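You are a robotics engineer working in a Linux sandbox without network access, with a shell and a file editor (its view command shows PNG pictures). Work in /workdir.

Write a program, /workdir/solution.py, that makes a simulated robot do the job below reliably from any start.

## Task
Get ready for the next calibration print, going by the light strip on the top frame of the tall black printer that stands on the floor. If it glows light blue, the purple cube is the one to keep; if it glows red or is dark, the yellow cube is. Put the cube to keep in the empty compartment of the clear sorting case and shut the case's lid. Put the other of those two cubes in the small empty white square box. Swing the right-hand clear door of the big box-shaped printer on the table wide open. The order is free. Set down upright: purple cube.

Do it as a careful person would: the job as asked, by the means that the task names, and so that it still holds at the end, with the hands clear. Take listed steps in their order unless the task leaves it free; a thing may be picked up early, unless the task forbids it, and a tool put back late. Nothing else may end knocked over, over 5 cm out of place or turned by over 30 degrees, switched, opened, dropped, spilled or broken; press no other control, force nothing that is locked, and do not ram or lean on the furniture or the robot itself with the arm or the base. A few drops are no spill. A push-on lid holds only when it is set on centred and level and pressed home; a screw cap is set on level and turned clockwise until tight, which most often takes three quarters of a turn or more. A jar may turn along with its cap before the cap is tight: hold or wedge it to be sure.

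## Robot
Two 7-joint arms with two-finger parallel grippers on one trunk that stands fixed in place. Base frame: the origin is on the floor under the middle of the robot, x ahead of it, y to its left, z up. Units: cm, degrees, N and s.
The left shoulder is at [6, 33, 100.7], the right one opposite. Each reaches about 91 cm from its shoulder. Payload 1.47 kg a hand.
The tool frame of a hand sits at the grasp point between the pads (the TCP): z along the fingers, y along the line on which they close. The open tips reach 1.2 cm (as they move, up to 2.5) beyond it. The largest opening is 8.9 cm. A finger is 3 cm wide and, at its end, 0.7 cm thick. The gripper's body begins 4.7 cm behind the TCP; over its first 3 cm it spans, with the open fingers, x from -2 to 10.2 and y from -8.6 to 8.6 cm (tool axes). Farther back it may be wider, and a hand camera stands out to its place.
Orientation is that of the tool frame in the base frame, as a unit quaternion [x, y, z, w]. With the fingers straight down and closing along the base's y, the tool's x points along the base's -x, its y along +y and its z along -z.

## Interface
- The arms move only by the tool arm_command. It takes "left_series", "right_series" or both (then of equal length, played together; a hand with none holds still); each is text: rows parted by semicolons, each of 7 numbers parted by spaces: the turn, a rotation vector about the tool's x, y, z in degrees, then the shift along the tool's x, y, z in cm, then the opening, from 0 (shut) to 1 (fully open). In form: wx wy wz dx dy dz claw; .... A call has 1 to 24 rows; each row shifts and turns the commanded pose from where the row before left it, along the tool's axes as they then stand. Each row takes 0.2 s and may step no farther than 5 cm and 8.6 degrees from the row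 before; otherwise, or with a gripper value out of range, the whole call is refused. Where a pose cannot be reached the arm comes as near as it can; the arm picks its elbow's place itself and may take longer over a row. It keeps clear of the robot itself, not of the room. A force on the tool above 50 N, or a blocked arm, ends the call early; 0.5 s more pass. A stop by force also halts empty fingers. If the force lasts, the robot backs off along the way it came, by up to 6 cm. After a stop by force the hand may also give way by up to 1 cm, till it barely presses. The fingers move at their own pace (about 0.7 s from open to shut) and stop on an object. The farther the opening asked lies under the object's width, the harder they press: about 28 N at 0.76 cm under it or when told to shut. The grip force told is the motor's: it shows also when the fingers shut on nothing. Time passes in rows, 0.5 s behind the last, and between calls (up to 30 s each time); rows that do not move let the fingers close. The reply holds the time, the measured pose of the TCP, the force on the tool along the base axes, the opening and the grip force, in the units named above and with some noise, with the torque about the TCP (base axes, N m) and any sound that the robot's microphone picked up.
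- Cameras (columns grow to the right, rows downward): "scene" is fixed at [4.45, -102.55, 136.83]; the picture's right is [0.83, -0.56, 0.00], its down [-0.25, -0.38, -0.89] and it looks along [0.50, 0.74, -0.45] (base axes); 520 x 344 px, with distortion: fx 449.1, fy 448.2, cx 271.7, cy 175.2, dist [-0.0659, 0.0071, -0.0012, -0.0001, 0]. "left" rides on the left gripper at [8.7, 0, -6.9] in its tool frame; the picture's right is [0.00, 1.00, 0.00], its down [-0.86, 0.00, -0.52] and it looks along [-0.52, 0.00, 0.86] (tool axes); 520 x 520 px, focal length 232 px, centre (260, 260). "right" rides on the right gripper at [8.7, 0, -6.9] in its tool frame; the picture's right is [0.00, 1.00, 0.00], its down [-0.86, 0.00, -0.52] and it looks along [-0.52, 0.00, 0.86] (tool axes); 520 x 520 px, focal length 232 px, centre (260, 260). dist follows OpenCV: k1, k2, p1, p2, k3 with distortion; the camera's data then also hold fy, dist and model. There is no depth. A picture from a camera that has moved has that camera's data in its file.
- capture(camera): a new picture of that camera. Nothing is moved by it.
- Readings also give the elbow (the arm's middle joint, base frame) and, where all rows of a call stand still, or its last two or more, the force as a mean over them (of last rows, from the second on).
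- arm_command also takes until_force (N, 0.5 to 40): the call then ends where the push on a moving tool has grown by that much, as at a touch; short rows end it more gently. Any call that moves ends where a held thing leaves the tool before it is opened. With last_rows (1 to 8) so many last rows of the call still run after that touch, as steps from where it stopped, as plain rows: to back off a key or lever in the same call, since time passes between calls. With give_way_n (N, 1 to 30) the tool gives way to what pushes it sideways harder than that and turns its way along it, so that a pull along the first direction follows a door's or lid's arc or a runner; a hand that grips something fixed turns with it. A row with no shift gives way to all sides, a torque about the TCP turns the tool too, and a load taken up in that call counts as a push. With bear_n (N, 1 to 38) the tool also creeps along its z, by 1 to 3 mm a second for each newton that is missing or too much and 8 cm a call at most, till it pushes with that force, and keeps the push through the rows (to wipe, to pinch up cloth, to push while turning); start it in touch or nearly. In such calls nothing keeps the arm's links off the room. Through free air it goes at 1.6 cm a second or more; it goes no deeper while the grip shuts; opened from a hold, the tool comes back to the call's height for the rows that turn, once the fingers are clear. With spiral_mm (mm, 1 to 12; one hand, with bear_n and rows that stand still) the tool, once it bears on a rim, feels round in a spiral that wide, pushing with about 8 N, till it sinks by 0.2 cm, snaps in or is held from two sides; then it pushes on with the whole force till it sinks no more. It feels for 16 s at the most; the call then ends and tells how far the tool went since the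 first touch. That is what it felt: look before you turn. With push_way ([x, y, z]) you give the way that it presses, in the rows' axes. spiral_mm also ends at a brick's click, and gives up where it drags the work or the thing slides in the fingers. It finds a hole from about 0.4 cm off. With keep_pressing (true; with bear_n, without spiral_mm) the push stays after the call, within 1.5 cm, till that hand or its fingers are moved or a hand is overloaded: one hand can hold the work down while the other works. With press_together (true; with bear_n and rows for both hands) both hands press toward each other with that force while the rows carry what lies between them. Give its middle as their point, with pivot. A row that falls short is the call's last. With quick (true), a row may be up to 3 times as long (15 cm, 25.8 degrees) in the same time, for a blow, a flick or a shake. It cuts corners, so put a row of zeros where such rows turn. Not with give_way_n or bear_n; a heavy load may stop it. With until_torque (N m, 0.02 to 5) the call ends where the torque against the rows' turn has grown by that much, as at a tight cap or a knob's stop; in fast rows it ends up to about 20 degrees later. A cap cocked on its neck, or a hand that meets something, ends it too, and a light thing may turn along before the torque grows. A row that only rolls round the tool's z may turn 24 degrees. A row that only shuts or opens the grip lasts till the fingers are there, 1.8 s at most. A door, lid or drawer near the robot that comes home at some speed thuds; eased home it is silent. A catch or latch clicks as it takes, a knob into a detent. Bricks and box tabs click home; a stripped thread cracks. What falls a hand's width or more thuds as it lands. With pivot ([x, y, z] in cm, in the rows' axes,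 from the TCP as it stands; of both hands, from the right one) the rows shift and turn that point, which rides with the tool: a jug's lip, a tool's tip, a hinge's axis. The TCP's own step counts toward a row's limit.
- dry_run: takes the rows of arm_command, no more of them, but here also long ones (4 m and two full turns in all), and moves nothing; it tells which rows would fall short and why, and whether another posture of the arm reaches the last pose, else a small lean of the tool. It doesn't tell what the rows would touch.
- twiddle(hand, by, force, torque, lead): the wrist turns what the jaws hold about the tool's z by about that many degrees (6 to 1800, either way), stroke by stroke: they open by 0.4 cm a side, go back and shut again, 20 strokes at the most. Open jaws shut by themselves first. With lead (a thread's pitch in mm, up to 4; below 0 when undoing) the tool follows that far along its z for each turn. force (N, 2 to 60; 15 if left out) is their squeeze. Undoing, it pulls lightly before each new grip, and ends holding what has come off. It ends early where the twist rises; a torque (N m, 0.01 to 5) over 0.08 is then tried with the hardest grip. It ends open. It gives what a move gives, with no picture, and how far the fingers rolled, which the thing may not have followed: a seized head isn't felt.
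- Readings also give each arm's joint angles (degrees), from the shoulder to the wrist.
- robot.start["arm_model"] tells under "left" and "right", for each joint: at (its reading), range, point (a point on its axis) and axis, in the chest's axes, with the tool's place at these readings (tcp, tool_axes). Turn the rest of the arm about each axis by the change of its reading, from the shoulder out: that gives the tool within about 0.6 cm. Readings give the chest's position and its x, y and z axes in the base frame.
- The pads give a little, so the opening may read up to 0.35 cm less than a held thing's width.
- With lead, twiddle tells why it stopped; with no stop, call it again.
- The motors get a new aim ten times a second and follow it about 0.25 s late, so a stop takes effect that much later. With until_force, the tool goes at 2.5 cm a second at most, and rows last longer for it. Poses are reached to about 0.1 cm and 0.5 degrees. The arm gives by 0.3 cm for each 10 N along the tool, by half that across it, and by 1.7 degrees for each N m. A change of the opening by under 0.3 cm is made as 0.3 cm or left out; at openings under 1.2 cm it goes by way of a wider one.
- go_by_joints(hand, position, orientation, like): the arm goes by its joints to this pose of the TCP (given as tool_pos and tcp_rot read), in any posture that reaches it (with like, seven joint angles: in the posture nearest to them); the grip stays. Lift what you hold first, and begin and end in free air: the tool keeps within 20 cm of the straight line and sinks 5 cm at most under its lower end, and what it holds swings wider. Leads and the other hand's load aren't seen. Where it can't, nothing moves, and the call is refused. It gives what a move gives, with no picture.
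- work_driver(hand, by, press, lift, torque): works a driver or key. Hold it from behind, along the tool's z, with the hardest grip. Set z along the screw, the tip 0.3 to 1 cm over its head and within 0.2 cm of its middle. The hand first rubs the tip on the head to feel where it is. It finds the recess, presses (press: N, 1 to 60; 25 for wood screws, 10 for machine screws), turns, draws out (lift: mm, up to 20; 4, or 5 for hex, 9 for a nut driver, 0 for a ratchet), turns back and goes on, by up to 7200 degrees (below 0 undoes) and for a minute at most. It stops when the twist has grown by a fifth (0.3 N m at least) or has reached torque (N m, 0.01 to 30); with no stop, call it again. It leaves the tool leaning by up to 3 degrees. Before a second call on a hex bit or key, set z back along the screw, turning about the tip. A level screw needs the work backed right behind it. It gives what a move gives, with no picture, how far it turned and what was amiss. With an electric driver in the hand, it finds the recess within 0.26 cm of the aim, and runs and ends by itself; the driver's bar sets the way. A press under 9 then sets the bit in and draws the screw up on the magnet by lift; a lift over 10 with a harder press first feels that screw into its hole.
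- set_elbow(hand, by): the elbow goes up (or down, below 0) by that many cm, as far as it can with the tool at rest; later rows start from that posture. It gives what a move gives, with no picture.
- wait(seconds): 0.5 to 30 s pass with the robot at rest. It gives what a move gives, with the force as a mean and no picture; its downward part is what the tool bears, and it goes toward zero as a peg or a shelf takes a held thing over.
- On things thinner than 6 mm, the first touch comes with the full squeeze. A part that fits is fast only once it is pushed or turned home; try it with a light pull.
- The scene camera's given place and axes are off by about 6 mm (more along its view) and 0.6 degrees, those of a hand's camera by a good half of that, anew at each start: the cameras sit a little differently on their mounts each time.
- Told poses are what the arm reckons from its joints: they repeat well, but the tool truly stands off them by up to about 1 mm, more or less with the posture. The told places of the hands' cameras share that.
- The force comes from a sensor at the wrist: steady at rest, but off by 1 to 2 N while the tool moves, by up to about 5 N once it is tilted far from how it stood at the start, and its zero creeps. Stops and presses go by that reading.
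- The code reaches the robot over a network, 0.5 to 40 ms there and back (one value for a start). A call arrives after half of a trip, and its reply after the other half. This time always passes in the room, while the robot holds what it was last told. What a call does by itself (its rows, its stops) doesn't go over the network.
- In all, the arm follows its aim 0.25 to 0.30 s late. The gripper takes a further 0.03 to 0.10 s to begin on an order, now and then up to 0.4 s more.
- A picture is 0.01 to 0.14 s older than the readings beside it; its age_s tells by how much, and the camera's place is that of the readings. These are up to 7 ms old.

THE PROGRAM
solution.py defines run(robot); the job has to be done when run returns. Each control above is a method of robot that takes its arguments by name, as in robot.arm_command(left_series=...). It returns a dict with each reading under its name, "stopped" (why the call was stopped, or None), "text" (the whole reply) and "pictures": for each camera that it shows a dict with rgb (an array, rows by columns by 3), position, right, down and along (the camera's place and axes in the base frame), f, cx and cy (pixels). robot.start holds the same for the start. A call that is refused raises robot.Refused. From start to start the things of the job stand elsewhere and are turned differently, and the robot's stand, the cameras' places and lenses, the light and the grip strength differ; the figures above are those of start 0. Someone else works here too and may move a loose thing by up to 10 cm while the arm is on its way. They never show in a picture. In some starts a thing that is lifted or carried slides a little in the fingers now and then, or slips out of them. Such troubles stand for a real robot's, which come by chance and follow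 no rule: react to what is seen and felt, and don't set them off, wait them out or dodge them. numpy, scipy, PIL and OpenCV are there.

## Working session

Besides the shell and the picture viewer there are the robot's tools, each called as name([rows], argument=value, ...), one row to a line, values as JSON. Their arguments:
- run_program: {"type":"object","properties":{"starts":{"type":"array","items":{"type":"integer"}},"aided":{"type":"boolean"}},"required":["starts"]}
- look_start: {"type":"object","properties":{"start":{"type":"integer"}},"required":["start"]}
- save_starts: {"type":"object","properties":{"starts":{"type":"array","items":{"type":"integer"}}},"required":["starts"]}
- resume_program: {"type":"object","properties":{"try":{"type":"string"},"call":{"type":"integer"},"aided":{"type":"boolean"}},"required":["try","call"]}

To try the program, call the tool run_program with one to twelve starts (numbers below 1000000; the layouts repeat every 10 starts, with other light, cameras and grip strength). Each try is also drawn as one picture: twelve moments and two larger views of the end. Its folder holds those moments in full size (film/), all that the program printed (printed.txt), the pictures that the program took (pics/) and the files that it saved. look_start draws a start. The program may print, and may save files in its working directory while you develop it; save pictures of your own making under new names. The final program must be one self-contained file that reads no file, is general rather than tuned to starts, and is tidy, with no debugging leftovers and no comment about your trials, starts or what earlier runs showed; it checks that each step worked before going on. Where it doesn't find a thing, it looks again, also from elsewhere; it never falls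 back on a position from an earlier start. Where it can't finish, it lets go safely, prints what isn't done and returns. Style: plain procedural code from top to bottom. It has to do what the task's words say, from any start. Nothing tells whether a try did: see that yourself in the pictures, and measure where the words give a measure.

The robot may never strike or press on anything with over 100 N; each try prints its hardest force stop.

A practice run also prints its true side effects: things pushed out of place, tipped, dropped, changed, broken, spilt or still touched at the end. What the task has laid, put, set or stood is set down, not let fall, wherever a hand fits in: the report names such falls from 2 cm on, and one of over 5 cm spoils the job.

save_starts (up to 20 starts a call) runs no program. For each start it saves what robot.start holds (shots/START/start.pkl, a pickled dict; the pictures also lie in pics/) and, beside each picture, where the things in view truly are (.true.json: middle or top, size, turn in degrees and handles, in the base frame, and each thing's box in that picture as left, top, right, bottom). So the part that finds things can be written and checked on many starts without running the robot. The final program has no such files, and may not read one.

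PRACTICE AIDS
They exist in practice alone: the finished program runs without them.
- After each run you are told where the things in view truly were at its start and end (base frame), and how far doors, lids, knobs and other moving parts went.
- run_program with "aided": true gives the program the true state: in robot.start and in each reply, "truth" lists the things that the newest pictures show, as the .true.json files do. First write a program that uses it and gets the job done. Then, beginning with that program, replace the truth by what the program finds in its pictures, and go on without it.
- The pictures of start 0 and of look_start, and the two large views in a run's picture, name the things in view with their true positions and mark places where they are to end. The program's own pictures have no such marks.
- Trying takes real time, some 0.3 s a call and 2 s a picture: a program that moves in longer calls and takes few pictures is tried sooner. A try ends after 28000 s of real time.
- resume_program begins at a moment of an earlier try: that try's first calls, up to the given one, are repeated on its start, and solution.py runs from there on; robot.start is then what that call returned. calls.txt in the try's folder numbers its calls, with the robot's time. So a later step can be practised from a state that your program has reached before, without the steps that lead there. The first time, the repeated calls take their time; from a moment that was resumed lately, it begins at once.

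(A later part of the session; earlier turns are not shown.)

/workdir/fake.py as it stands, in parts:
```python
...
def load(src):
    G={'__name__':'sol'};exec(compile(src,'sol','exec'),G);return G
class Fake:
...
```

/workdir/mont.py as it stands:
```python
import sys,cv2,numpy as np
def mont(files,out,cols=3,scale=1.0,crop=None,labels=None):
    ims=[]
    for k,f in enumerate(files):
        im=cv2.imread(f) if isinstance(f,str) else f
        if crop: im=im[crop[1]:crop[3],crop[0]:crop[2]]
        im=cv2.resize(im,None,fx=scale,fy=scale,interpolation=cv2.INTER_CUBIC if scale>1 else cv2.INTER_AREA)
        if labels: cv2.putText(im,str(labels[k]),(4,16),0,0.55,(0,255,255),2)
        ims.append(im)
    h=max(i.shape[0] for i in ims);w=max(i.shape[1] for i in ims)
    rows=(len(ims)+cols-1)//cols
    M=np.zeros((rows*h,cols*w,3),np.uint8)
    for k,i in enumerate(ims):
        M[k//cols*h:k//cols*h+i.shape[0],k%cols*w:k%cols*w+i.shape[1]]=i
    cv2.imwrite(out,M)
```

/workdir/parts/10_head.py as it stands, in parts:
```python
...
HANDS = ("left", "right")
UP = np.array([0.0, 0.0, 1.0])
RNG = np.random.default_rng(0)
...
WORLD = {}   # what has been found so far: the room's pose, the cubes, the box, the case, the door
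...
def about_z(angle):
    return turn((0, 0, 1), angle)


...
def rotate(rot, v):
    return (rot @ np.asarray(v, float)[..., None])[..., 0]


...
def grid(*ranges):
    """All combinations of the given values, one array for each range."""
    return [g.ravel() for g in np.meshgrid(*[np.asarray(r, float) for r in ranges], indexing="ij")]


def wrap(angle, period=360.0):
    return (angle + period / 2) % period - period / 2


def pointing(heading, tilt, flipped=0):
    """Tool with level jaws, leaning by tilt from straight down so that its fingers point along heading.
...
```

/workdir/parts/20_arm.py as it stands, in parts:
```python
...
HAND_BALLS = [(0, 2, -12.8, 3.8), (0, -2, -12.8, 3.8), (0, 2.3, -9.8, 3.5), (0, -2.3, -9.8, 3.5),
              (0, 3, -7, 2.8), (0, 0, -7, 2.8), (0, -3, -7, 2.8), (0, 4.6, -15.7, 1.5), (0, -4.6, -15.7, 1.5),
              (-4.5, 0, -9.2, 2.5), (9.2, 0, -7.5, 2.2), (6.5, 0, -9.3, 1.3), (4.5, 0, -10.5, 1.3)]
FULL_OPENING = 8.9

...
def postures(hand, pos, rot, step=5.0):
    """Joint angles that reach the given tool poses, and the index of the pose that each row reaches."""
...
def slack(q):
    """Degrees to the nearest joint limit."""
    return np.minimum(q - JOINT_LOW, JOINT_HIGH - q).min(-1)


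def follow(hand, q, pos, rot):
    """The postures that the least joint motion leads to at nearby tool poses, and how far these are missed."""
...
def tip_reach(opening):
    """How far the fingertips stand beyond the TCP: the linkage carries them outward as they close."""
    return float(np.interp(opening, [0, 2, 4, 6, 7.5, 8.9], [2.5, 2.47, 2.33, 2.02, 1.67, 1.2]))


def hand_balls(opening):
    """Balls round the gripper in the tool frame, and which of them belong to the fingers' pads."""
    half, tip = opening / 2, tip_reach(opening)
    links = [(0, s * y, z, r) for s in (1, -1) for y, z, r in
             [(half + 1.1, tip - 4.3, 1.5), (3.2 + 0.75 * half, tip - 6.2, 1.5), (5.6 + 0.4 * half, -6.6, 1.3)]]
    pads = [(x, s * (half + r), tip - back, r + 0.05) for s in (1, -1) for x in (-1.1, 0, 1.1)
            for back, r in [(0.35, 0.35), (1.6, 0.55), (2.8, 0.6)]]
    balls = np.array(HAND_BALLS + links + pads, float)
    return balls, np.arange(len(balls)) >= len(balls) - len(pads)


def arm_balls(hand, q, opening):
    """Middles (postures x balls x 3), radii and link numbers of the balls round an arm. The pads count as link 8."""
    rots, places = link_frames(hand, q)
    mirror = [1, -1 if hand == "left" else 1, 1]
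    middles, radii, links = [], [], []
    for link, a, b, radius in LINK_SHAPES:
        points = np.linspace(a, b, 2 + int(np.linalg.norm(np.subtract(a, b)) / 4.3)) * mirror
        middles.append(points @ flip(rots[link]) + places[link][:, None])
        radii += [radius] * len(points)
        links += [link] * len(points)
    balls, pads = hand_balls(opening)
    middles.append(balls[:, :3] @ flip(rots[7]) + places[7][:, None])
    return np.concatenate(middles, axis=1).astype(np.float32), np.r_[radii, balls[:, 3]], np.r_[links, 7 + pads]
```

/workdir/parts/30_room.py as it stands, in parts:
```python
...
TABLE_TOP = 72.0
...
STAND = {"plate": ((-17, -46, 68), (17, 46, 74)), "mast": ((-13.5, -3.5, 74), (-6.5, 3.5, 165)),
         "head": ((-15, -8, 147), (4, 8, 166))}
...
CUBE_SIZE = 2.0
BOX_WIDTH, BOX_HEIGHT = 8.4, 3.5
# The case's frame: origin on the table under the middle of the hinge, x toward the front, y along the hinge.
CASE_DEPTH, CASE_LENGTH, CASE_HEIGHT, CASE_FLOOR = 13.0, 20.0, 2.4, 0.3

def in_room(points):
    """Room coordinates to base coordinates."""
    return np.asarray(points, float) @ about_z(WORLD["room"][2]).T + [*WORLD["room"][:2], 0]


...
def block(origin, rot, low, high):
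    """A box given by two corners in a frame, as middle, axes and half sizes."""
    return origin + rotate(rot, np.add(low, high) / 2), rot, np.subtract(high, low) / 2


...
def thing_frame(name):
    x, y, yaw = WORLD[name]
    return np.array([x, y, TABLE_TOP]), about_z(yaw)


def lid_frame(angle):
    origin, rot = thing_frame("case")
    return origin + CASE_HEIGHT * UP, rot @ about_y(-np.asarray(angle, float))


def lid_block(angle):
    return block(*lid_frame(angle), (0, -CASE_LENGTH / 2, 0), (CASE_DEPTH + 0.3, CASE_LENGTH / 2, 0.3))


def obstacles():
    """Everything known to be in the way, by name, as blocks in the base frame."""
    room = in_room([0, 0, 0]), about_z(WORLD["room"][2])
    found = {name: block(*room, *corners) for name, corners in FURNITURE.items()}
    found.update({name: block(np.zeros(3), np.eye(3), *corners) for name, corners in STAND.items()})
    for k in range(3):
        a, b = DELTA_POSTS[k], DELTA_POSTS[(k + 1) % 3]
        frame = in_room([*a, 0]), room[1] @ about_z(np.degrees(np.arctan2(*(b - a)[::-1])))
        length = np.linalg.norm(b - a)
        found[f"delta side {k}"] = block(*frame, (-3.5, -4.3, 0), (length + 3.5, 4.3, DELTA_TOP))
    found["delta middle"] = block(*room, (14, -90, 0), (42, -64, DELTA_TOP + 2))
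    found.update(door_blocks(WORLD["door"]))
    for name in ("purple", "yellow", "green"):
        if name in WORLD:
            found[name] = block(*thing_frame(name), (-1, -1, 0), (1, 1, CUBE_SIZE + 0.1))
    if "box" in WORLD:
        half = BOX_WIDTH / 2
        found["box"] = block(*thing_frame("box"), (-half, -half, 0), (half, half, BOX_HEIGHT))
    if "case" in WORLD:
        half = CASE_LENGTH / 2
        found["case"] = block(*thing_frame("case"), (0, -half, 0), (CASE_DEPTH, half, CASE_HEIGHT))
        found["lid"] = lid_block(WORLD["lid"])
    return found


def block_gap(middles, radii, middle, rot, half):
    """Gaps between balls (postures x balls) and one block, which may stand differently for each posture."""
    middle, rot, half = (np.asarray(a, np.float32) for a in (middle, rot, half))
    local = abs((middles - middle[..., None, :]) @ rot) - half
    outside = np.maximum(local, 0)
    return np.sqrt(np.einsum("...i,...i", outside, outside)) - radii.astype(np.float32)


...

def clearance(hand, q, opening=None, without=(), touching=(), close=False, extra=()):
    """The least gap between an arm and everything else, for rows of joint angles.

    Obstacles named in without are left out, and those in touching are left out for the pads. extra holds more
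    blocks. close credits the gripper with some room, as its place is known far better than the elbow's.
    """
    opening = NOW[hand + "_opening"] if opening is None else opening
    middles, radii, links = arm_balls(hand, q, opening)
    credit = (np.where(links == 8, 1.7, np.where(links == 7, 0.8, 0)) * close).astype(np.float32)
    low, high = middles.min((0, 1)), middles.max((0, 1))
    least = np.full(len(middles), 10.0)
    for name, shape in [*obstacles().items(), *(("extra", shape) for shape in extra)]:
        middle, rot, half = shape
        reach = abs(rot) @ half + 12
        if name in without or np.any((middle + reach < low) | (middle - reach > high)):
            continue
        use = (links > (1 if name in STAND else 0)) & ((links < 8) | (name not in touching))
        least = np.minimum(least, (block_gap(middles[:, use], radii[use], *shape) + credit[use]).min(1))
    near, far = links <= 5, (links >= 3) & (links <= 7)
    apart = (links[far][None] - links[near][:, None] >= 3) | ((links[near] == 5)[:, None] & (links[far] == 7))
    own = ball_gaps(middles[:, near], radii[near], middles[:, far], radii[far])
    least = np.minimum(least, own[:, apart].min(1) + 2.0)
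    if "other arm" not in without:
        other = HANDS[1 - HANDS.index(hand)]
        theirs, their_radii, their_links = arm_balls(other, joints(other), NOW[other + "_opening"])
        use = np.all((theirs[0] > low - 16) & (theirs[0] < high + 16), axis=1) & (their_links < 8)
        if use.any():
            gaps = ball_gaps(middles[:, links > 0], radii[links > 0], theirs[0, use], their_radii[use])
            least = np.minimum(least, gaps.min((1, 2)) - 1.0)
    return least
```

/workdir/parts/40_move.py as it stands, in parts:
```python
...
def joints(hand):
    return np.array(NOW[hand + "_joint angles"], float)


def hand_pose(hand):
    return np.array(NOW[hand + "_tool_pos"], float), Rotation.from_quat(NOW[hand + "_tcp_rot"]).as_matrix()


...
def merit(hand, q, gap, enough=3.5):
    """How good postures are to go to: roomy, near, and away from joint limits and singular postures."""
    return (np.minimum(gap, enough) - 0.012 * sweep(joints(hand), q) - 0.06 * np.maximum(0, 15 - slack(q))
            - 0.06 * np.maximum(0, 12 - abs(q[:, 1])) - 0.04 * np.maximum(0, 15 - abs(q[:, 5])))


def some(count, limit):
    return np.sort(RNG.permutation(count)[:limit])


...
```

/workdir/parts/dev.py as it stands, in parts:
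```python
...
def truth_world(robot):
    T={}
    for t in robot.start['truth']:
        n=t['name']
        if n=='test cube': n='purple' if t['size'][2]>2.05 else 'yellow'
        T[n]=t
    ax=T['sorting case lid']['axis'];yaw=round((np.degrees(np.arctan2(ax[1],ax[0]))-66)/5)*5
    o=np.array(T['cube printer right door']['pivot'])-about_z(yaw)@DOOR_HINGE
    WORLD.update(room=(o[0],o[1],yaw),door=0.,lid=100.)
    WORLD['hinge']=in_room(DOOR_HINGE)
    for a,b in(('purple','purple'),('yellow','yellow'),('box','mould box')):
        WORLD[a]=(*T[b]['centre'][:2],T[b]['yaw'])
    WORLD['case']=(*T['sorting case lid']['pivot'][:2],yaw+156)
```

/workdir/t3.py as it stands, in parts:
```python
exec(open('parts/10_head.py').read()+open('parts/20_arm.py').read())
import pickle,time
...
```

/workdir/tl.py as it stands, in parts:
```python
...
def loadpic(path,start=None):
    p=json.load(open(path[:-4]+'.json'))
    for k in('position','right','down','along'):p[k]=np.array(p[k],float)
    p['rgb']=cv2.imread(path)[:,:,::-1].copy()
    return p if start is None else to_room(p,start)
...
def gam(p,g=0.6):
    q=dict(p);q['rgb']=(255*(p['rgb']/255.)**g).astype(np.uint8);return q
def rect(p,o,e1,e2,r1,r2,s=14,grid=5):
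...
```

```bash
cd /workdir && ls runs/007_start0/pics | grep png | tr '\n' ' ' && grep "^{'name" runs/007_start0/printed.txt | cut -c1-260; grep -n "t=" runs/007_start0/printed.txt | sed -n '8,20p' | cut -c1-160
```

```text
000_left.png 000_right.png 000_scene.png 018_left.png 021_left.png 022_right.png 024_left.png 025_right.png 027_left.png 028_right.png 030_left.png 031_right.png 033_left.png 034_right.png 037_left.png 038_right.png 041_left.png 049_right.png {'name': 'test cube', 'centre': [63.4, -29.2, 73.1], 'size': [2.0, 2.0, 2.1], 'yaw': -94.0, 'tilt': 0, 'foot_top_z': [72.0, 74.1]}
{'name': 'sorting case compartment', 'top': [67.5, -50.8, 72.3], 'size': [4.0, 11.0], 'yaw': -114.0}
{'name': 'sorting case lid', 'centre': [75.4, -51.6, 81.0], 'handles': [[76.4, -52.0, 87.5]], 'moves': 'turns', 'axis': [0.41, 0.91, 0.0], 'pivot': [74.3, -51.1, 74.4], 'now': 100.0, 'shut_open': [0.0, 170.0]}
{'name': 'test cube', 'centre': [67.0, -32.4, 73.0], 'size': [2.0, 2.0, 2.0], 'yaw': -3.0, 'tilt': 0, 'foot_top_z': [72.0, 74.0]}
{'name': 'mould box', 'centre': [86.3, -32.1, 73.8], 'size': [8.4, 8.4, 3.5], 'yaw': -116.0, 'tilt': 0, 'foot_top_z': [72.0, 75.5]}
{'name': 'cube printer right door', 'centre': [54.1, -1.0, 103.7], 'handles': [[50.6, 10.0, 105.8]], 'moves': 'turns', 'axis': [0.0, 0.0, 1.0], 'pivot': [53.5, -16.9, 72.0], 'now': 0.0, 'shut_open': [0.0, 120.0]}
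{'name': 'cap bolt', 'centre': [68.3, -40.2, 72.7], 'size': [3.0, 0.7, 0.8], 'yaw': -114.0, 'tilt': 0, 'foot_top_z': [72.3, 73.1]}
{'name': 'slot nut', 'centre': [66.3, -44.8, 72.5], 'size': [1.6, 0.8, 0.4], 'yaw': -114.0, 'tilt': 0, 'foot_top_z': [72.3, 72.7]}
{'name': 'slot nut', 'centre': [69.1, -46.0, 72.5], 'size': [1.6, 0.8, 0.4], 'yaw': -106.0, 'tilt': 0, 'foot_top_z': [72.3, 72.7]}
{'name': 'sorting case', 'centre': [68.5, -48.5, 73.1], 'size': [20.0, 12.5, 2.2], 'yaw': -114.0, 'tilt': 0, 'foot_top_z': [72.0, 74.2]}
{'name': 'cap bolt', 'centre': [62.2, -53.9, 72.7], 'size': [3.0, 0.7, 0.8], 'yaw': -114.0, 'tilt': 0, 'foot_top_z': [72.3, 73.1]}
{'name': 'test cube', 'centre': [72.0, -28.0, 73.0], 'size': [2.0, 2.0, 2.0], 'yaw': -90.0, 'tilt': 0, 'foot_top_z': [72.0, 74.0]}
{'name': 'cap bolt', 'centre': [74.3, -42.9, 72.7], 'size': [3.0, 0.7, 0.8], 'yaw': -98.0, 'tilt': 0, 'foot_top_z': [72.3, 73.1]}
{'name': 'cap bolt', 'centre': [65.0, -55.2, 72.7], 'size': [3.0, 0.7, 0.8], 'yaw': -106.0, 'tilt': 0, 'foot_top_z': [72.3, 73.1]}
{'name': 'cap bolt', 'centre': [68.2, -56.6, 72.7], 'size': [3.0, 0.7, 0.8], 'yaw': -98.0, 'tilt': 0, 'foot_top_z': [72.3, 73.1]}
{'name': 'printed post', 'centre': [82.0, -55.0, 79.5], 'size': [4.4, 5.0, 14.7], 'yaw': -106.0, 'tilt': 0, 'foot_top_z': [72.2, 86.9]}
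13:  t=13.6 go_ l p [17.76, -9.4, 115.55] q [ 54  -9   3 102  32  90 -38] F [0.3, 0.1, -0.2] o 8.89 g 0.1 err 1.1 gap 4.2  
14:  t=15.2 go_ l p [12.35, -10.92, 117.11] q [ 56 -14   2 110  48  86   5] F [0.4, -0.2, -0.4] o 8.89 g 0.1 err 1.5 gap 3.4  
15:  t=16.5 go_ l p [13.83, -12.3, 115.38] q [ 58 -12  -2 115  56  82  34] F [0.6, -0.5, -0.3] o 8.89 g 0.1 err 0.6 gap 6.1  
16:  t=17.8 go_ l p [15.96, -13.19, 113.61] q [ 55 -12  -3 121  65  78  62] F [-0.1, -0.2, -0.1] o 8.89 g 0.1 err 1.6 gap 3.5  
17:  t=19.2 go_ l p [24.42, -13.1, 113.56] q [ 49 -11  -5 124  73  72  96] F [0.1, -0.3, -0.2] o 8.89 g 0.1 err 0.6 gap 5.9  
18:  t=20.6 go_ l p [33.46, -10.83, 112.95] q [ 44 -10  -8 126  81  67 130] F [0.1, -0.3, 0.1] o 8.89 g 0.0 err 0.8 gap 5.2  
19:  t=22.3 go_ l p [34.0, -10.36, 118.41] q [ 44 -13  -8 122  80  68 129] F [0.2, -0.2, -0.4] o 8.89 g 0.0 err 2.7 gap 5.2  
20:  t=23.1 arm r p [30.02, -24.98, 111.97] q [ 52 -46 -19 126 -13  98 127] F [0.0, -0.4, 0.1] o 8.89 g 0.1 rows 1 {}  
21:  t=24.2 arm r p [30.02, -24.98, 111.97] q [ 52 -46 -19 126 -13  98 127] F [0.0, -0.4, 0.0] o 5.47 g 0.0 rows 1 {}  
22:  t=25.2 arm r p [30.02, -24.98, 111.97] q [ 52 -46 -19 126 -13  98 127] F [-0.1, -0.4, 0.1] o 4.22 g 0.1 rows 1 {}  
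23:  t=26.2 arm r p [30.02, -24.98, 111.97] q [ 52 -46 -19 126 -13  98 127] F [-0.1, -0.5, 0.0] o 3.0 g 0.0 rows 1 {}  
24:  t=27.2 arm r p [30.02, -24.98, 111.97] q [ 52 -46 -19 126 -13  98 127] F [0.0, -0.5, 0.0] o 2.01 g 0.2 rows 1 {}  
25:  t=28.3 arm r p [30.02, -24.98, 111.97] q [ 52 -46 -19 126 -13  98 127] F [-0.3, -0.4, 0.2] o 0.0 g 21.9 rows 1 {}  
```

```bash
cd /workdir && cat > t5.py <<'EOF'
from tl import *
import fake
G=fake.load(open('solution.py').read())
R=G['pointing'](0,0)@G['about_z'](-90);P=np.array([30.02,-24.98,111.97])
ims=[]
for n in (21,24,27,33,37):
    p=gam(loadpic(f'runs/007_start0/pics/{n:03d}_left.png'),0.55)
    ims.append(rect(p,P-1.5*R[:,0],R[:,1],-R[:,2],(-10,10),(-4,16),s=26,grid=2))
p=gam(loadpic(f'runs/007_start0/pics/041_left.png'),0.55);R=G['pointing'](0,0)
ims.append(rect(p,P+2.5*R[:,1],R[:,0],-R[:,2],(-8,12),(-4,16),s=26,grid=2))
mont(ims,'v/a.png',3)
mont([f'runs/007_start0/pics/{n:03d}_right.png' for n in (22,25,28,34,38,49)],'v/b.png',3)
EOF
python t5.py
```

```text
(no output)
```

View /workdir/v/a.png

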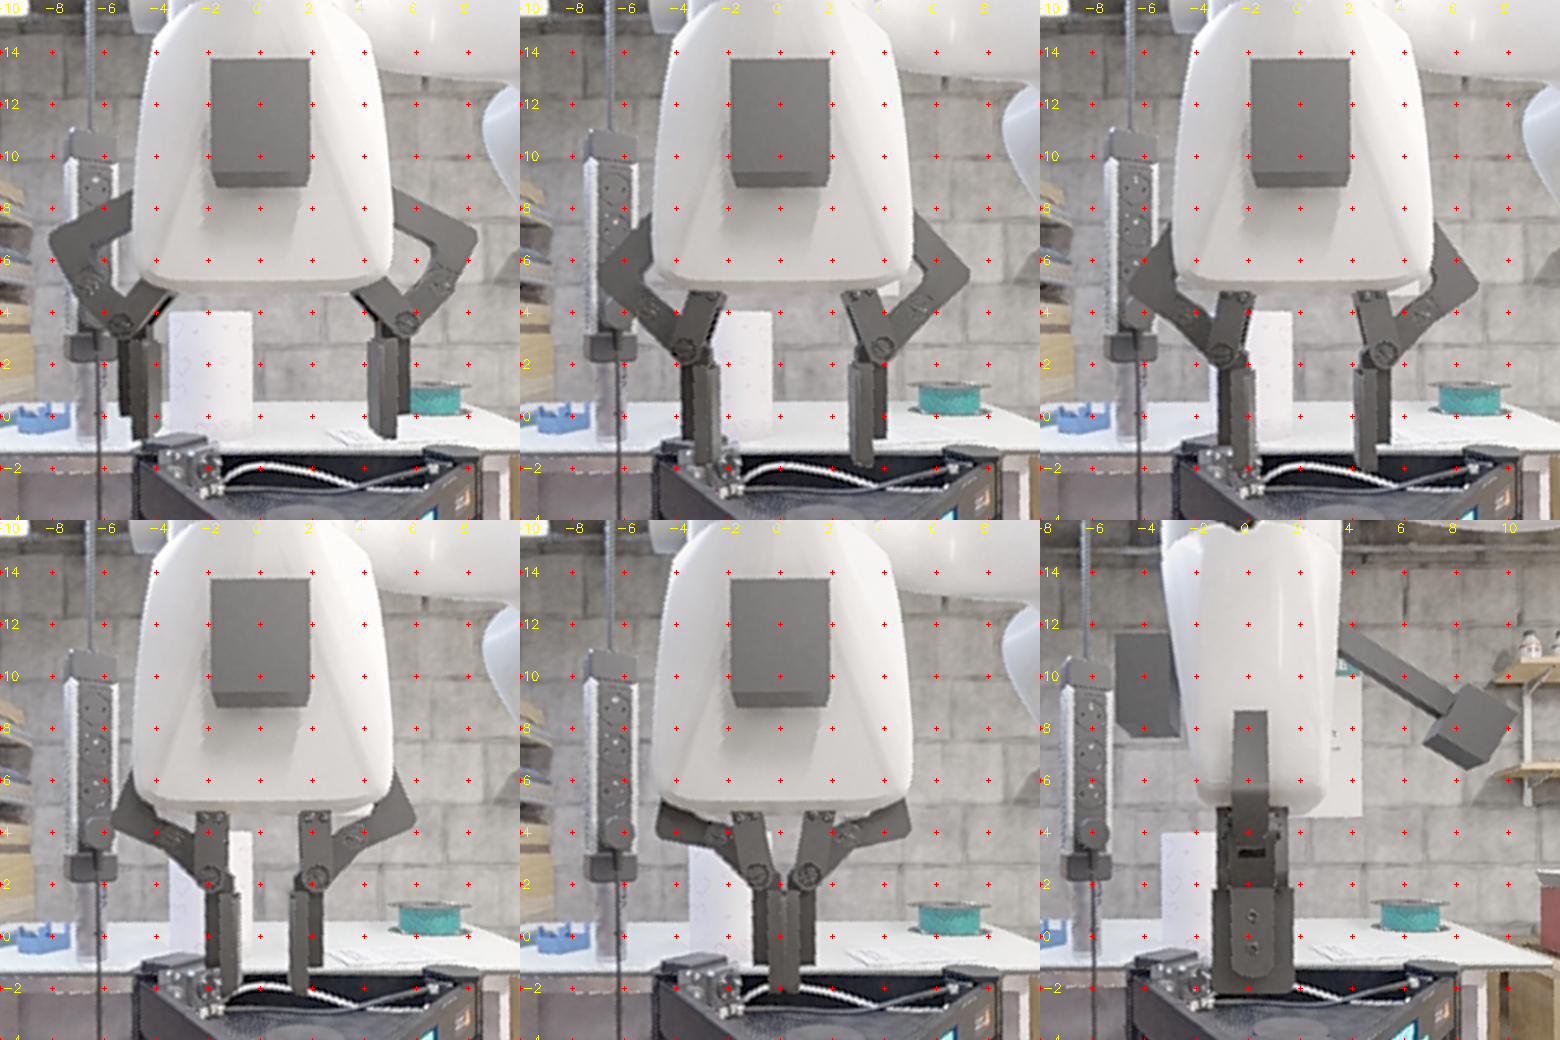

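View /workdir/v/b.png

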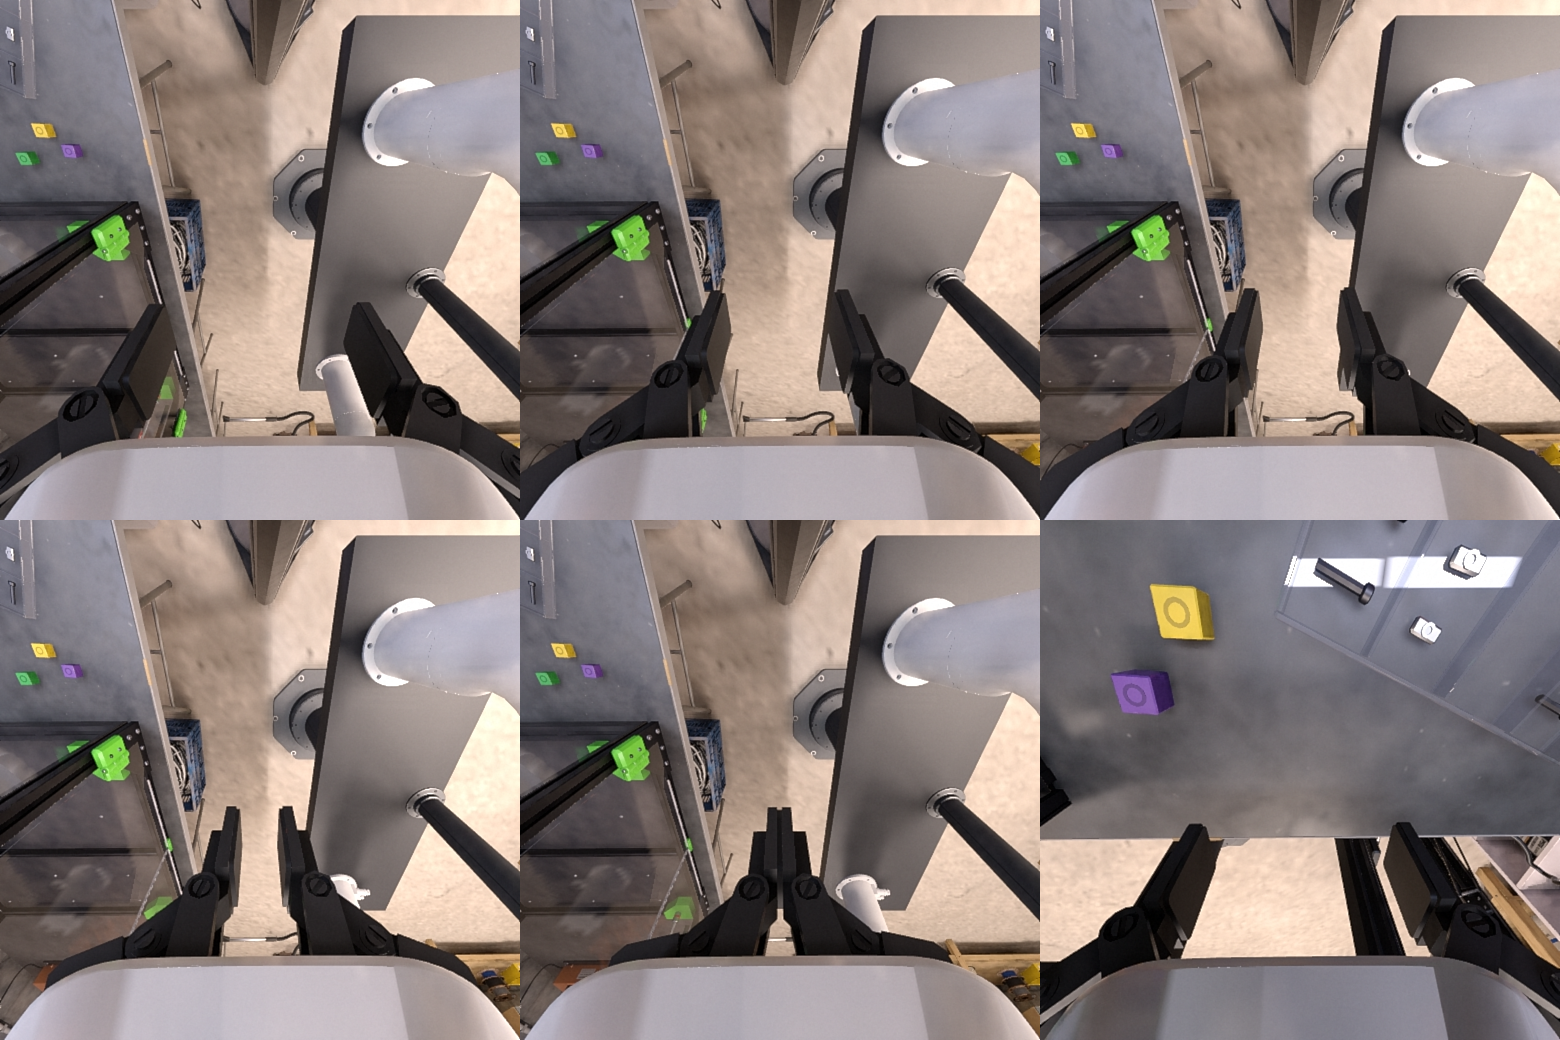

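```bash
cd /workdir && python - <<'EOF'
s=open('parts/20_arm.py').read()
a=s.index('def hand_balls');b=s.index('def arm_balls')
s=s[:a]+'''def hand_balls(opening):
    """Balls round the gripper in the tool frame, and which of them belong to the fingers' pads."""
    half, tip = opening / 2, tip_reach(opening)
    knuckle, elbow = np.array([half + 1.0, tip - 4.6]), np.array([4.3 + 0.39 * opening, -4.1 - 0.27 * opening])
    links = [(0.6, *knuckle, 0.85), (-0.6, *knuckle, 0.85), (0, *(knuckle + elbow) / 2, 1.1), (0, *elbow, 1.1)]
    pads = [(x, half + 0.33, tip - back, 0.38) for x in (-1.17, 1.17) for back in (0.33, 1.3, 2.4, 3.6)]
    pads += [(0, half + 0.33, tip - 0.33, 0.38), (0, half + 0.7, tip - 1.5, 0.75), (0, half + 0.7, tip - 3.0, 0.75)]
    finger = np.array(links + pads)
    is_pad = np.arange(len(finger)) >= len(links)
    return np.r_[HAND_BALLS, finger, finger * [1, -1, 1, 1]], np.r_[np.zeros(len(HAND_BALLS), bool), is_pad, is_pad]


'''+s[b:]
s=s.replace('(-4.5, 0, -9.2, 2.5), (9.2, 0, -7.5, 2.2), (6.5, 0, -9.3, 1.3), (4.5, 0, -10.5, 1.3)]','(-3.7, 0, -8.7, 2.1), (-3.7, 0, -10.7, 2.1), (8.8, 0, -7.7, 2.2), (6.5, 0, -9.3, 1.2), (4.5, 0, -10.5, 1.2)]')
s=s.replace('FULL_OPENING = 8.9','FULL_OPENING, PAD_WIDTH = 8.9, 3.0')
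s=s.replace('[2.5, 2.47, 2.33, 2.02, 1.67, 1.2]','[2.45, 2.5, 2.38, 2.05, 1.67, 1.2]')
open('parts/20_arm.py','w').write(s)

s=open('parts/30_room.py').read()
s=s.replace('CASE_DEPTH, CASE_LENGTH, CASE_HEIGHT, CASE_FLOOR = 13.0, 20.0, 2.4, 0.3','''CASE_DEPTH, CASE_LENGTH, CASE_HEIGHT, CASE_FLOOR = 12.6, 20.0, 2.2, 0.3
LID_AXIS_HEIGHT, LID_DEPTH, LID_OPEN = 2.4, 13.3, 100.0''')
s=s.replace('origin + CASE_HEIGHT * UP, rot @','origin + LID_AXIS_HEIGHT * UP, rot @')
s=s.replace('(0, -CASE_LENGTH / 2, 0), (CASE_DEPTH + 0.3, CASE_LENGTH / 2, 0.3))','(0, -CASE_LENGTH / 2, -0.2), (LID_DEPTH, CASE_LENGTH / 2, 0.2))')
s=s.replace('''        half = BOX_WIDTH / 2
        found["box"] = block(*thing_frame("box"), (-half, -half, 0), (half, half, BOX_HEIGHT))
''','''        half, (origin, rot) = BOX_WIDTH / 2, thing_frame("box")
        for k in range(4):
            frame = origin, rot @ about_z(90 * k)
            found[f"box wall {k}"] = block(*frame, (half - 0.5, -half, 0), (half, half, BOX_HEIGHT))
            found[f"box corner {k}"] = block(*frame, (half - 1.0, half - 1.0, 0), (half, half, BOX_HEIGHT))
''')
s=s.replace('''    for name, shape in [*obstacles().items(), *(("extra", shape) for shape in extra)]:
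        middle, rot, half = shape
        reach = abs(rot) @ half + 12
        if name in without or np.any((middle + reach < low) | (middle - reach > high)):
            continue
        use = (links > (1 if name in STAND else 0)) & ((links < 8) | (name not in touching))
        least = np.minimum(least, (block_gap(middles[:, use], radii[use], *shape) + credit[use]).min(1))
''','''    for name, (middle, rot, half) in {**obstacles(), **(instead or {})}.items():
        reach = abs(rot) @ half + 7 + radii[:, None]
        use = np.all((middle + reach > low) & (middle - reach < high), axis=1)
        use &= (links > (1 if name in STAND else 0)) & ((links < 8) | (name not in touching))
        if use.any() and name not in without:
            least = np.minimum(least, (block_gap(middles[:, use], radii[use], middle, rot, half) + credit[use]).min(1))
''')
s=s.replace('low, high = middles.min((0, 1)), middles.max((0, 1))\n    least = np.full(len(middles), 10.0)','low, high = middles.min(0), middles.max(0)\n    least = np.full(len(middles), 7.0)')
s=s.replace('close=False, extra=()):','close=False, instead=None):')
s=s.replace('''extra holds more
    blocks. close credits''','''instead holds
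    blocks that replace or add to the present ones. close credits''')
s=s.replace("use = np.all((theirs[0] > low - 16) & (theirs[0] < high + 16), axis=1) & (their_links < 8)","use = np.all((theirs[0] > low.min(0) - 18) & (theirs[0] < high.max(0) + 18), axis=1) & (their_links < 8)")
s=s.replace('''    """Gaps between balls (postures x balls) and one block, which may stand differently for each posture."""''','''    """Gaps between balls (postures x balls) and one block."""''').replace('middle[..., None, :]) @ rot','middle) @ rot')
s=s.replace("near, far = links <= 5, (links >= 3) & (links <= 7)","near, far = links <= 5, (links >= 3) & (links <= 7) & (radii > 1.15)")
open('parts/30_room.py','w').write(s)

s=open('parts/40_move.py').read()
s=s.replace('''def some(count, limit):''','''def rehearse(hand, q, steps, least=0.5):
    """Predict how the arm would follow a row of tool poses from each of the postures q.

    Each step holds places, orientations (one for all, or one for each posture) and the scene for clearance().
    Returns the postures at each step and their clearance, lessened near joint limits; it is -inf once they fail.
    """
    q, alive = np.array(q, float), np.arange(len(q))
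    trail, gaps = np.zeros((len(steps), *q.shape)), np.full((len(steps), len(q)), -np.inf)
    for k, (pos, rot, scene) in enumerate(steps):
        if not len(alive):
            break
        reached, miss = follow(hand, q[alive], np.broadcast_to(pos, (len(q), 3))[alive],
                               np.broadcast_to(rot, (len(q), 3, 3))[alive])
        gap = np.minimum(clearance(hand, reached, **scene), 1.0 + 0.25 * slack(reached))
        gap = np.minimum(gap, 6.0 - 0.15 * abs(reached - q[alive]).max(1))
        q[alive] = trail[k, alive] = reached
        good = (miss < 0.15) & (gap > least)
        alive = alive[good]
        gaps[k, alive] = gap[good]
    return trail, gaps


def some(count, limit):''')
open('parts/40_move.py','w').write(s)
EOF
cat > parts/60_cubes.py <<'EOF'


# ---------------------------------------------------------------- planning a cube's move

CUBE_OPENING = 4.2     # round a cube before it is gripped
TIP_LIFT = 0.4         # from the cube's foot up to the pads' lowest corner
HOVER = 4.5            # from the table up to the foot of a carried cube
GOOD_GAP, LEAST_GAP = 3.0, 1.8
TILTS = np.arange(0, 61, 5)


def tip_pose(corner, heading, tilt, flipped, opening):
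    """The tool pose that puts the lowest corner of the fingertips at a point."""
    rot = pointing(heading, tilt, flipped)
    return corner - rotate(pointing(heading, tilt), [PAD_WIDTH / 2, 0, tip_reach(opening)]), rot


def grip_pose(foot, heading, tilt, flipped):
    """The tool pose for a cube that stands at foot, with the part of the pads that dips into the case centred on it."""
    lean, dip = np.radians(tilt), CASE_HEIGHT - CASE_FLOOR - TIP_LIFT
    behind, ahead = dip * np.tan(lean), np.minimum(PAD_WIDTH * np.cos(lean), dip / np.tan(lean + 1e-6))
    corner = foot + about_z(heading)[..., 0] * ((behind - ahead) / 2)[..., None] + TIP_LIFT * UP
    return tip_pose(corner, heading, tilt, flipped, CUBE_SIZE)


def set_down_choices(target):
    """Where a cube's foot may be put for a target, the tool's heading there, and a cost for each choice."""
    if target == "case":
        origin, rot = thing_frame("case")
        depth, side = grid((6.5, 7.5, 8.5, 9.3), (-90, 90))
        spots = np.c_[depth, np.full(len(depth), WORLD["compartment"]), np.full(len(depth), CASE_FLOOR)]
        return origin + spots @ rot.T, WORLD["case"][2] + side, 0.05 * abs(depth - 7.5)
    if target == "box":
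        heading, ahead = grid(np.arange(0, 360, 15), (-0.7, 0, 0.8, 1.6))
        spots = about_z(heading)[..., 0] * ahead[:, None] + BOX_FLOOR * UP
        return thing_frame("box")[0] + spots, heading, 0.1 * abs(ahead)
    x, y, heading = grid(np.arange(56, 75, 3), np.arange(-42, -27, 3), np.arange(0, 360, 90))
    spots = in_room(np.c_[x, y, np.full(len(x), TABLE_TOP)])
    room = np.min([block_gap(spots[None] + UP, np.zeros(len(x)), *shape)[0] for name, shape in obstacles().items()
                   if name not in ("table", WORLD["moving"])], axis=0)
    best = np.argsort(0.1 * x - np.minimum(room, 7))[:32]
    return spots[best], heading[best] + WORLD["room"][2], -0.1 * room[best]


def cube_scenes(target):
    """Arguments for clearance() while the cube is taken, carried and set down."""
    common = {"without": (WORLD["moving"],), "close": True}
    return ({**common, "opening": CUBE_OPENING, "touching": ("table", "case") if lies_in_case(WORLD["moving"]) else ("table",)},
            {**common, "opening": CUBE_SIZE},
            {**common, "opening": CUBE_SIZE + 1, "touching": ("table", "case") if target == "case" else ("table",)})


def carry_pose(way, share):
    """The tool pose at a share of the way from above the cube's old place to above its new one."""
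    share = np.asarray(share, float)
    s = share[..., None]
    foot = (1 - s) * way["start"] + s * way["end"] + 4 * s * (1 - s) * way["bend"]
    foot[..., 2] = TABLE_TOP + HOVER
    return grip_pose(foot, way["heading"] + way["spin"] * share ** way["lag"], way["tilt"], way["flipped"])


def best_carry(hand, q, grips, target, lifted, trials):
    """Try random ways to the target, each from one of the postures q with its grip (start, heading, tilt, flipped).

    Returns the best way with its score, or None.
    """
    taking, carrying, setting = cube_scenes(target)
    spots, headings, costs = set_down_choices(target)
    kinds, kind = np.unique(np.c_[grips["tilt"], grips["flipped"]], axis=0, return_inverse=True)
    k, choice = (a.astype(int) for a in grid(range(len(kinds)), range(len(spots))))
    there, index = postures(hand, *grip_pose(spots[choice], headings[choice], *kinds[k].T), step=15)
    pick = some(len(there), 9000)
    usable = np.zeros(len(k), bool)
    if len(pick):
        usable[index[pick][clearance(hand, there[pick], **setting) > LEAST_GAP]] = True
    start, choice = np.nonzero(usable.reshape(len(kinds), -1)[kind.ravel()])
    if not len(start):
        return None
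    spin = wrap(headings[choice] - grips["heading"][start])
    weight = np.exp(-abs(spin) / (60 if target == "box" else 200) - grips["cost"][start] - costs[choice])
    pick = RNG.choice(len(start), trials, p=weight / weight.sum())
    start, choice, spin = start[pick], choice[pick], spin[pick]
    spin -= 360 * np.sign(spin) * (RNG.uniform(60, 300, trials) < abs(spin))
    way = {name: values[start] for name, values in grips.items()}
    way.update(end=spots[choice], spin=spin, lag=RNG.choice([1, 1, 1.7], trials),
               bend=RNG.normal(0, 3, (trials, 3)) * [1, 1, 0] * RNG.integers(2, size=(trials, 1)))
    low, rot = grip_pose(way["end"], way["heading"] + spin, way["tilt"], way["flipped"])
    steps = [(*carry_pose(way, np.full(trials, s)), carrying if s or lifted else taking) for s in np.linspace(0, 1, 15)]
    steps += [(low + rise * UP, rot, setting) for rise in (2.8, 1.4, 0)]
    trail, gaps = rehearse(hand, q[start], steps, LEAST_GAP)
    score = (np.minimum(gaps.min(0), GOOD_GAP) + 0.2 * np.minimum(gaps, GOOD_GAP + 2).mean(0) - way["cost"] - costs[choice]
             - 0.002 * abs(spin) - 0.03 * np.linalg.norm(way["bend"], axis=1))
    best = score.argmax()
    if not np.isfinite(score[best]):
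        return None
    return {"score": score[best], "hand": hand, "target": target, "above": trail[0, best],
            **{name: values[best] for name, values in way.items()}}


def plan_transfer(target):
    """Choose the hand, the grip and the way for the cube that is to be moved. Returns None if there is none."""
    foot = cube_foot(WORLD["moving"])
    heading, tilt, flipped = grid(WORLD[WORLD["moving"]][2] + np.arange(0, 360, 90), TILTS, (0, 1))
    ways = []
    for hand in HANDS:
        q, index = postures(hand, *grip_pose(foot, heading, tilt, flipped), step=8)
        if not len(q):
            continue
        gap = np.minimum(clearance(hand, q, **cube_scenes(target)[0]), 1.0 + 0.25 * slack(q))
        q, index, gap = (a[gap > LEAST_GAP] for a in (q, index, gap))
        if len(q):
            cost = GOOD_GAP - merit(hand, q, gap, GOOD_GAP) + tilt[index] * (0.02 if target == "case" else 0.008)
            grips = {"start": np.tile(foot, (len(q), 1)), "heading": heading[index], "tilt": tilt[index],
                     "flipped": flipped[index], "cost": 0.5 * cost}
            ways.append(best_carry(hand, q, grips, target, False, 1500))
    return max(filter(None, ways), key=lambda way: way["score"], default=None)


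def replan_carry(way, target):
    """A way to the target for the cube in the hand, from where the hand is now."""
    pos, rot = hand_pose(way["hand"])
    jaws = rot[:, 1] * (-1 if way["flipped"] else 1)
    heading = np.degrees(np.arctan2(jaws[1], jaws[0])) - 90
    foot = pos - grip_pose(np.zeros(3), heading, way["tilt"], way["flipped"])[0]
    grips = {"start": foot[None], "heading": np.array([heading]), "tilt": np.array([way["tilt"]]),
             "flipped": np.array([way["flipped"]]), "cost": np.zeros(1)}
    return best_carry(way["hand"], joints(way["hand"])[None], grips, target, True, 400)
EOF
python - <<'EOF'
s=open('/workdir/parts/30_room.py').read()
s=s.replace('BOX_WIDTH, BOX_HEIGHT = 8.4, 3.5','BOX_WIDTH, BOX_HEIGHT, BOX_FLOOR = 8.4, 3.5, 0.3')
s=s.replace('''def lid_frame(''','''def case_coordinates(name):
    origin, rot = thing_frame("case")
    return (thing_frame(name)[0] - origin) @ rot


def lies_in_case(name):
    x, y, _ = case_coordinates(name)
    return 0 < x < CASE_DEPTH and abs(y) < CASE_LENGTH / 2


def cube_foot(name):
    return thing_frame(name)[0] + CASE_FLOOR * UP * lies_in_case(name)


def lid_frame(''')
open('/workdir/parts/30_room.py','w').write(s)
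s=open('/workdir/parts/dev.py').read()
s=s.replace("    WORLD['case']=","    WORLD['compartment']=2.4;WORLD['green']=(*in_room([72,-28,0])[:2],0)\n    WORLD['case']=")
open('/workdir/parts/dev.py','w').write(s)
EOF
cat > t6.py <<'EOF'
import fake,glob,time,sys,numpy as np
src=''.join(open(f).read() for f in sorted(glob.glob('parts/[1-8]*.py')))+open('parts/dev.py').read()
for i in range(10):
    G=fake.load(src);r=fake.Fake(G,i);G['truth_world'](r);W=G['WORLD']
    if i: del W['green']
    for cube,t in (('purple','case'),('yellow','box'),('yellow','case'),('purple','box')):
        W['moving']=cube;t0=time.time();w=G['plan_transfer'](t)
        print(i,cube,t,'%.1fs'%(time.time()-t0),w and ('%s score %.2f tilt %d flip %d head %d spin %d'%(w['hand'],w['score'],w['tilt'],w['flipped'],G['wrap'](w['heading']),w['spin']),w['above'].round()))
EOF
python t6.py
```

```text
0 purple case 1.9s ('right score 2.69 tilt 5 flip 0 head 176 spin 70', array([ 4., 36., -1., 95.,  1., 54.,  7.]))
0 yellow box 1.6s ('right score 1.68 tilt 20 flip 1 head -3 spin -12', array([  6.,  29.,  -5., 116.,   3.,  15.,   2.]))
0 yellow case 1.8s ('right score 2.70 tilt 0 flip 1 head -3 spin 69', array([ 14.,  40., -17.,  92.,  14.,  51.,  -5.]))
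0 purple box 1.6s ('right score 1.61 tilt 20 flip 0 head -4 spin -11', array([ -22.,   27.,   24.,  121.,  -41.,   18., -140.]))
1 purple case 1.5s ('right score 2.83 tilt 5 flip 1 head 56 spin 10', array([  6.,  57., -10.,  60.,  14.,  61., -63.]))
1 yellow box 0.3s None
1 yellow case 1.7s ('right score 2.82 tilt 15 flip 0 head 96 spin -30', array([ 23.,  45., -28.,  85.,  40.,  61.,  63.]))
1 purple box 0.2s None
2 purple case 1.9s ('left score 2.88 tilt 0 flip 0 head 7 spin -76', array([  9.,  35., -33., 105.,  25.,  47., 150.]))
2 yellow box 1.7s ('left score 1.29 tilt 25 flip 0 head 102 spin -27', array([  32.,   51.,  -62.,  112.,   31.,   39., -119.]))
2 yellow case 1.7s ('left score 1.82 tilt 30 flip 0 head 102 spin 9', array([ 10.,  34., -36., 114., -19.,  35., -83.]))
2 purple box 2.0s ('left score 1.79 tilt 20 flip 1 head 7 spin 68', array([ 25.,  32., -46., 121.,  63.,  28., -61.]))
3 purple case 1.3s ('right score 2.93 tilt 0 flip 0 head 52 spin 14', array([-13.,  41.,  11.,  88., -10.,  52., 129.]))
3 yellow box 2.4s ('right score 1.43 tilt 5 flip 0 head 61 spin -1', array([-19.,  43.,  23.,  89., -15.,  49., 127.]))
3 yellow case 1.4s ('right score 2.37 tilt 10 flip 0 head 61 spin 5', array([-28.,  44.,  33.,  92., -18.,  46., 128.]))
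3 purple box 2.1s ('right score 2.12 tilt 0 flip 1 head 52 spin 8', array([-29.,  46.,  32.,  87., -27.,  55., -41.]))
4 purple case 1.6s ('right score 3.12 tilt 0 flip 1 head 58 spin 8', array([ 139.,  -53., -120.,   99.,  -52.,   61.,  -21.]))
4 yellow box 1.3s ('right score 1.45 tilt 20 flip 0 head 120 spin -105', array([11., 51., -9., 69., 27., 71., 53.]))
4 yellow case 1.4s ('right score 2.57 tilt 20 flip 0 head 120 spin -54', array([ 14.,  52., -14.,  69.,  31.,  72.,  52.]))
4 purple box 1.5s ('right score 1.77 tilt 20 flip 0 head 58 spin -43', array([ 32.,  32., -34., 111.,  55.,  42.,  84.]))
5 purple case 0.0s None
5 yellow box 0.0s None
5 yellow case 0.0s None
5 purple box 0.0s None
6 purple case 1.7s ('right score 3.09 tilt 0 flip 1 head -112 spin -2', array([ 139.,  -46., -125.,  105.,  -46.,   55.,  147.]))
6 yellow box 0.1s None
6 yellow case 0.6s ('right score 2.15 tilt 15 flip 1 head 72 spin -6', array([  8.,  73., -26.,  34.,  41.,  74., -83.]))
6 purple box 2.0s ('right score 1.70 tilt 25 flip 0 head 68 spin -23', array([ 14.,  27., -15., 115.,  50.,  41.,  73.]))
7 purple case 1.6s ('right score 2.98 tilt 0 flip 0 head -154 spin 40', array([-13.,  52.,  27.,  74., -25.,  60.,  -8.]))
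7 yellow box 1.6s ('right score 1.83 tilt 20 flip 1 head 14 spin 1', array([-18.,  31.,  24., 115., -26.,  18.,  10.]))
7 yellow case 1.6s ('right score 2.97 tilt 5 flip 1 head 14 spin 52', array([ -8.,  36.,  17.,  99., -14.,  42.,   1.]))
7 purple box 1.4s ('right score 1.92 tilt 25 flip 0 head 26 spin 4', array([  6.,  35.,  -1., 105.,  31.,  18., 132.]))
8 purple case 1.5s ('right score 2.89 tilt 0 flip 0 head 166 spin 80', array([ 21.,  45., -21.,  83.,  18.,  55.,   9.]))
8 yellow box 1.6s ('right score 1.55 tilt 25 flip 1 head 58 spin -43', array([ 11.,  29., -10., 112.,  48.,  34., -95.]))
8 yellow case 1.8s ('right score 2.97 tilt 0 flip 0 head -32 spin -82', array([ 141.,  -54., -120.,   95.,  -52.,   63., -111.]))
8 purple box 1.4s ('right score 1.66 tilt 25 flip 1 head -14 spin 29', array([ -4.,  33.,  10., 110., -43.,  18.,  56.]))
9 purple case 1.9s ('right score 3.18 tilt 0 flip 1 head 33 spin 33', array([-39.,  39.,  46., 107., -36.,  50.,  -9.]))
9 yellow box 1.6s ('right score 1.91 tilt 25 flip 0 head 57 spin -12', array([-19.,  38.,  26., 104.,  12.,  28., 113.]))
9 yellow case 1.5s ('right score 2.92 tilt 25 flip 0 head 57 spin 9', array([-10.,  36.,  15., 103.,  24.,  30., 104.]))
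9 purple box 2.1s ('right score 2.30 tilt 15 flip 1 head 33 spin -33', array([-46.,  32.,  45., 121., -28.,  26., -16.]))
```

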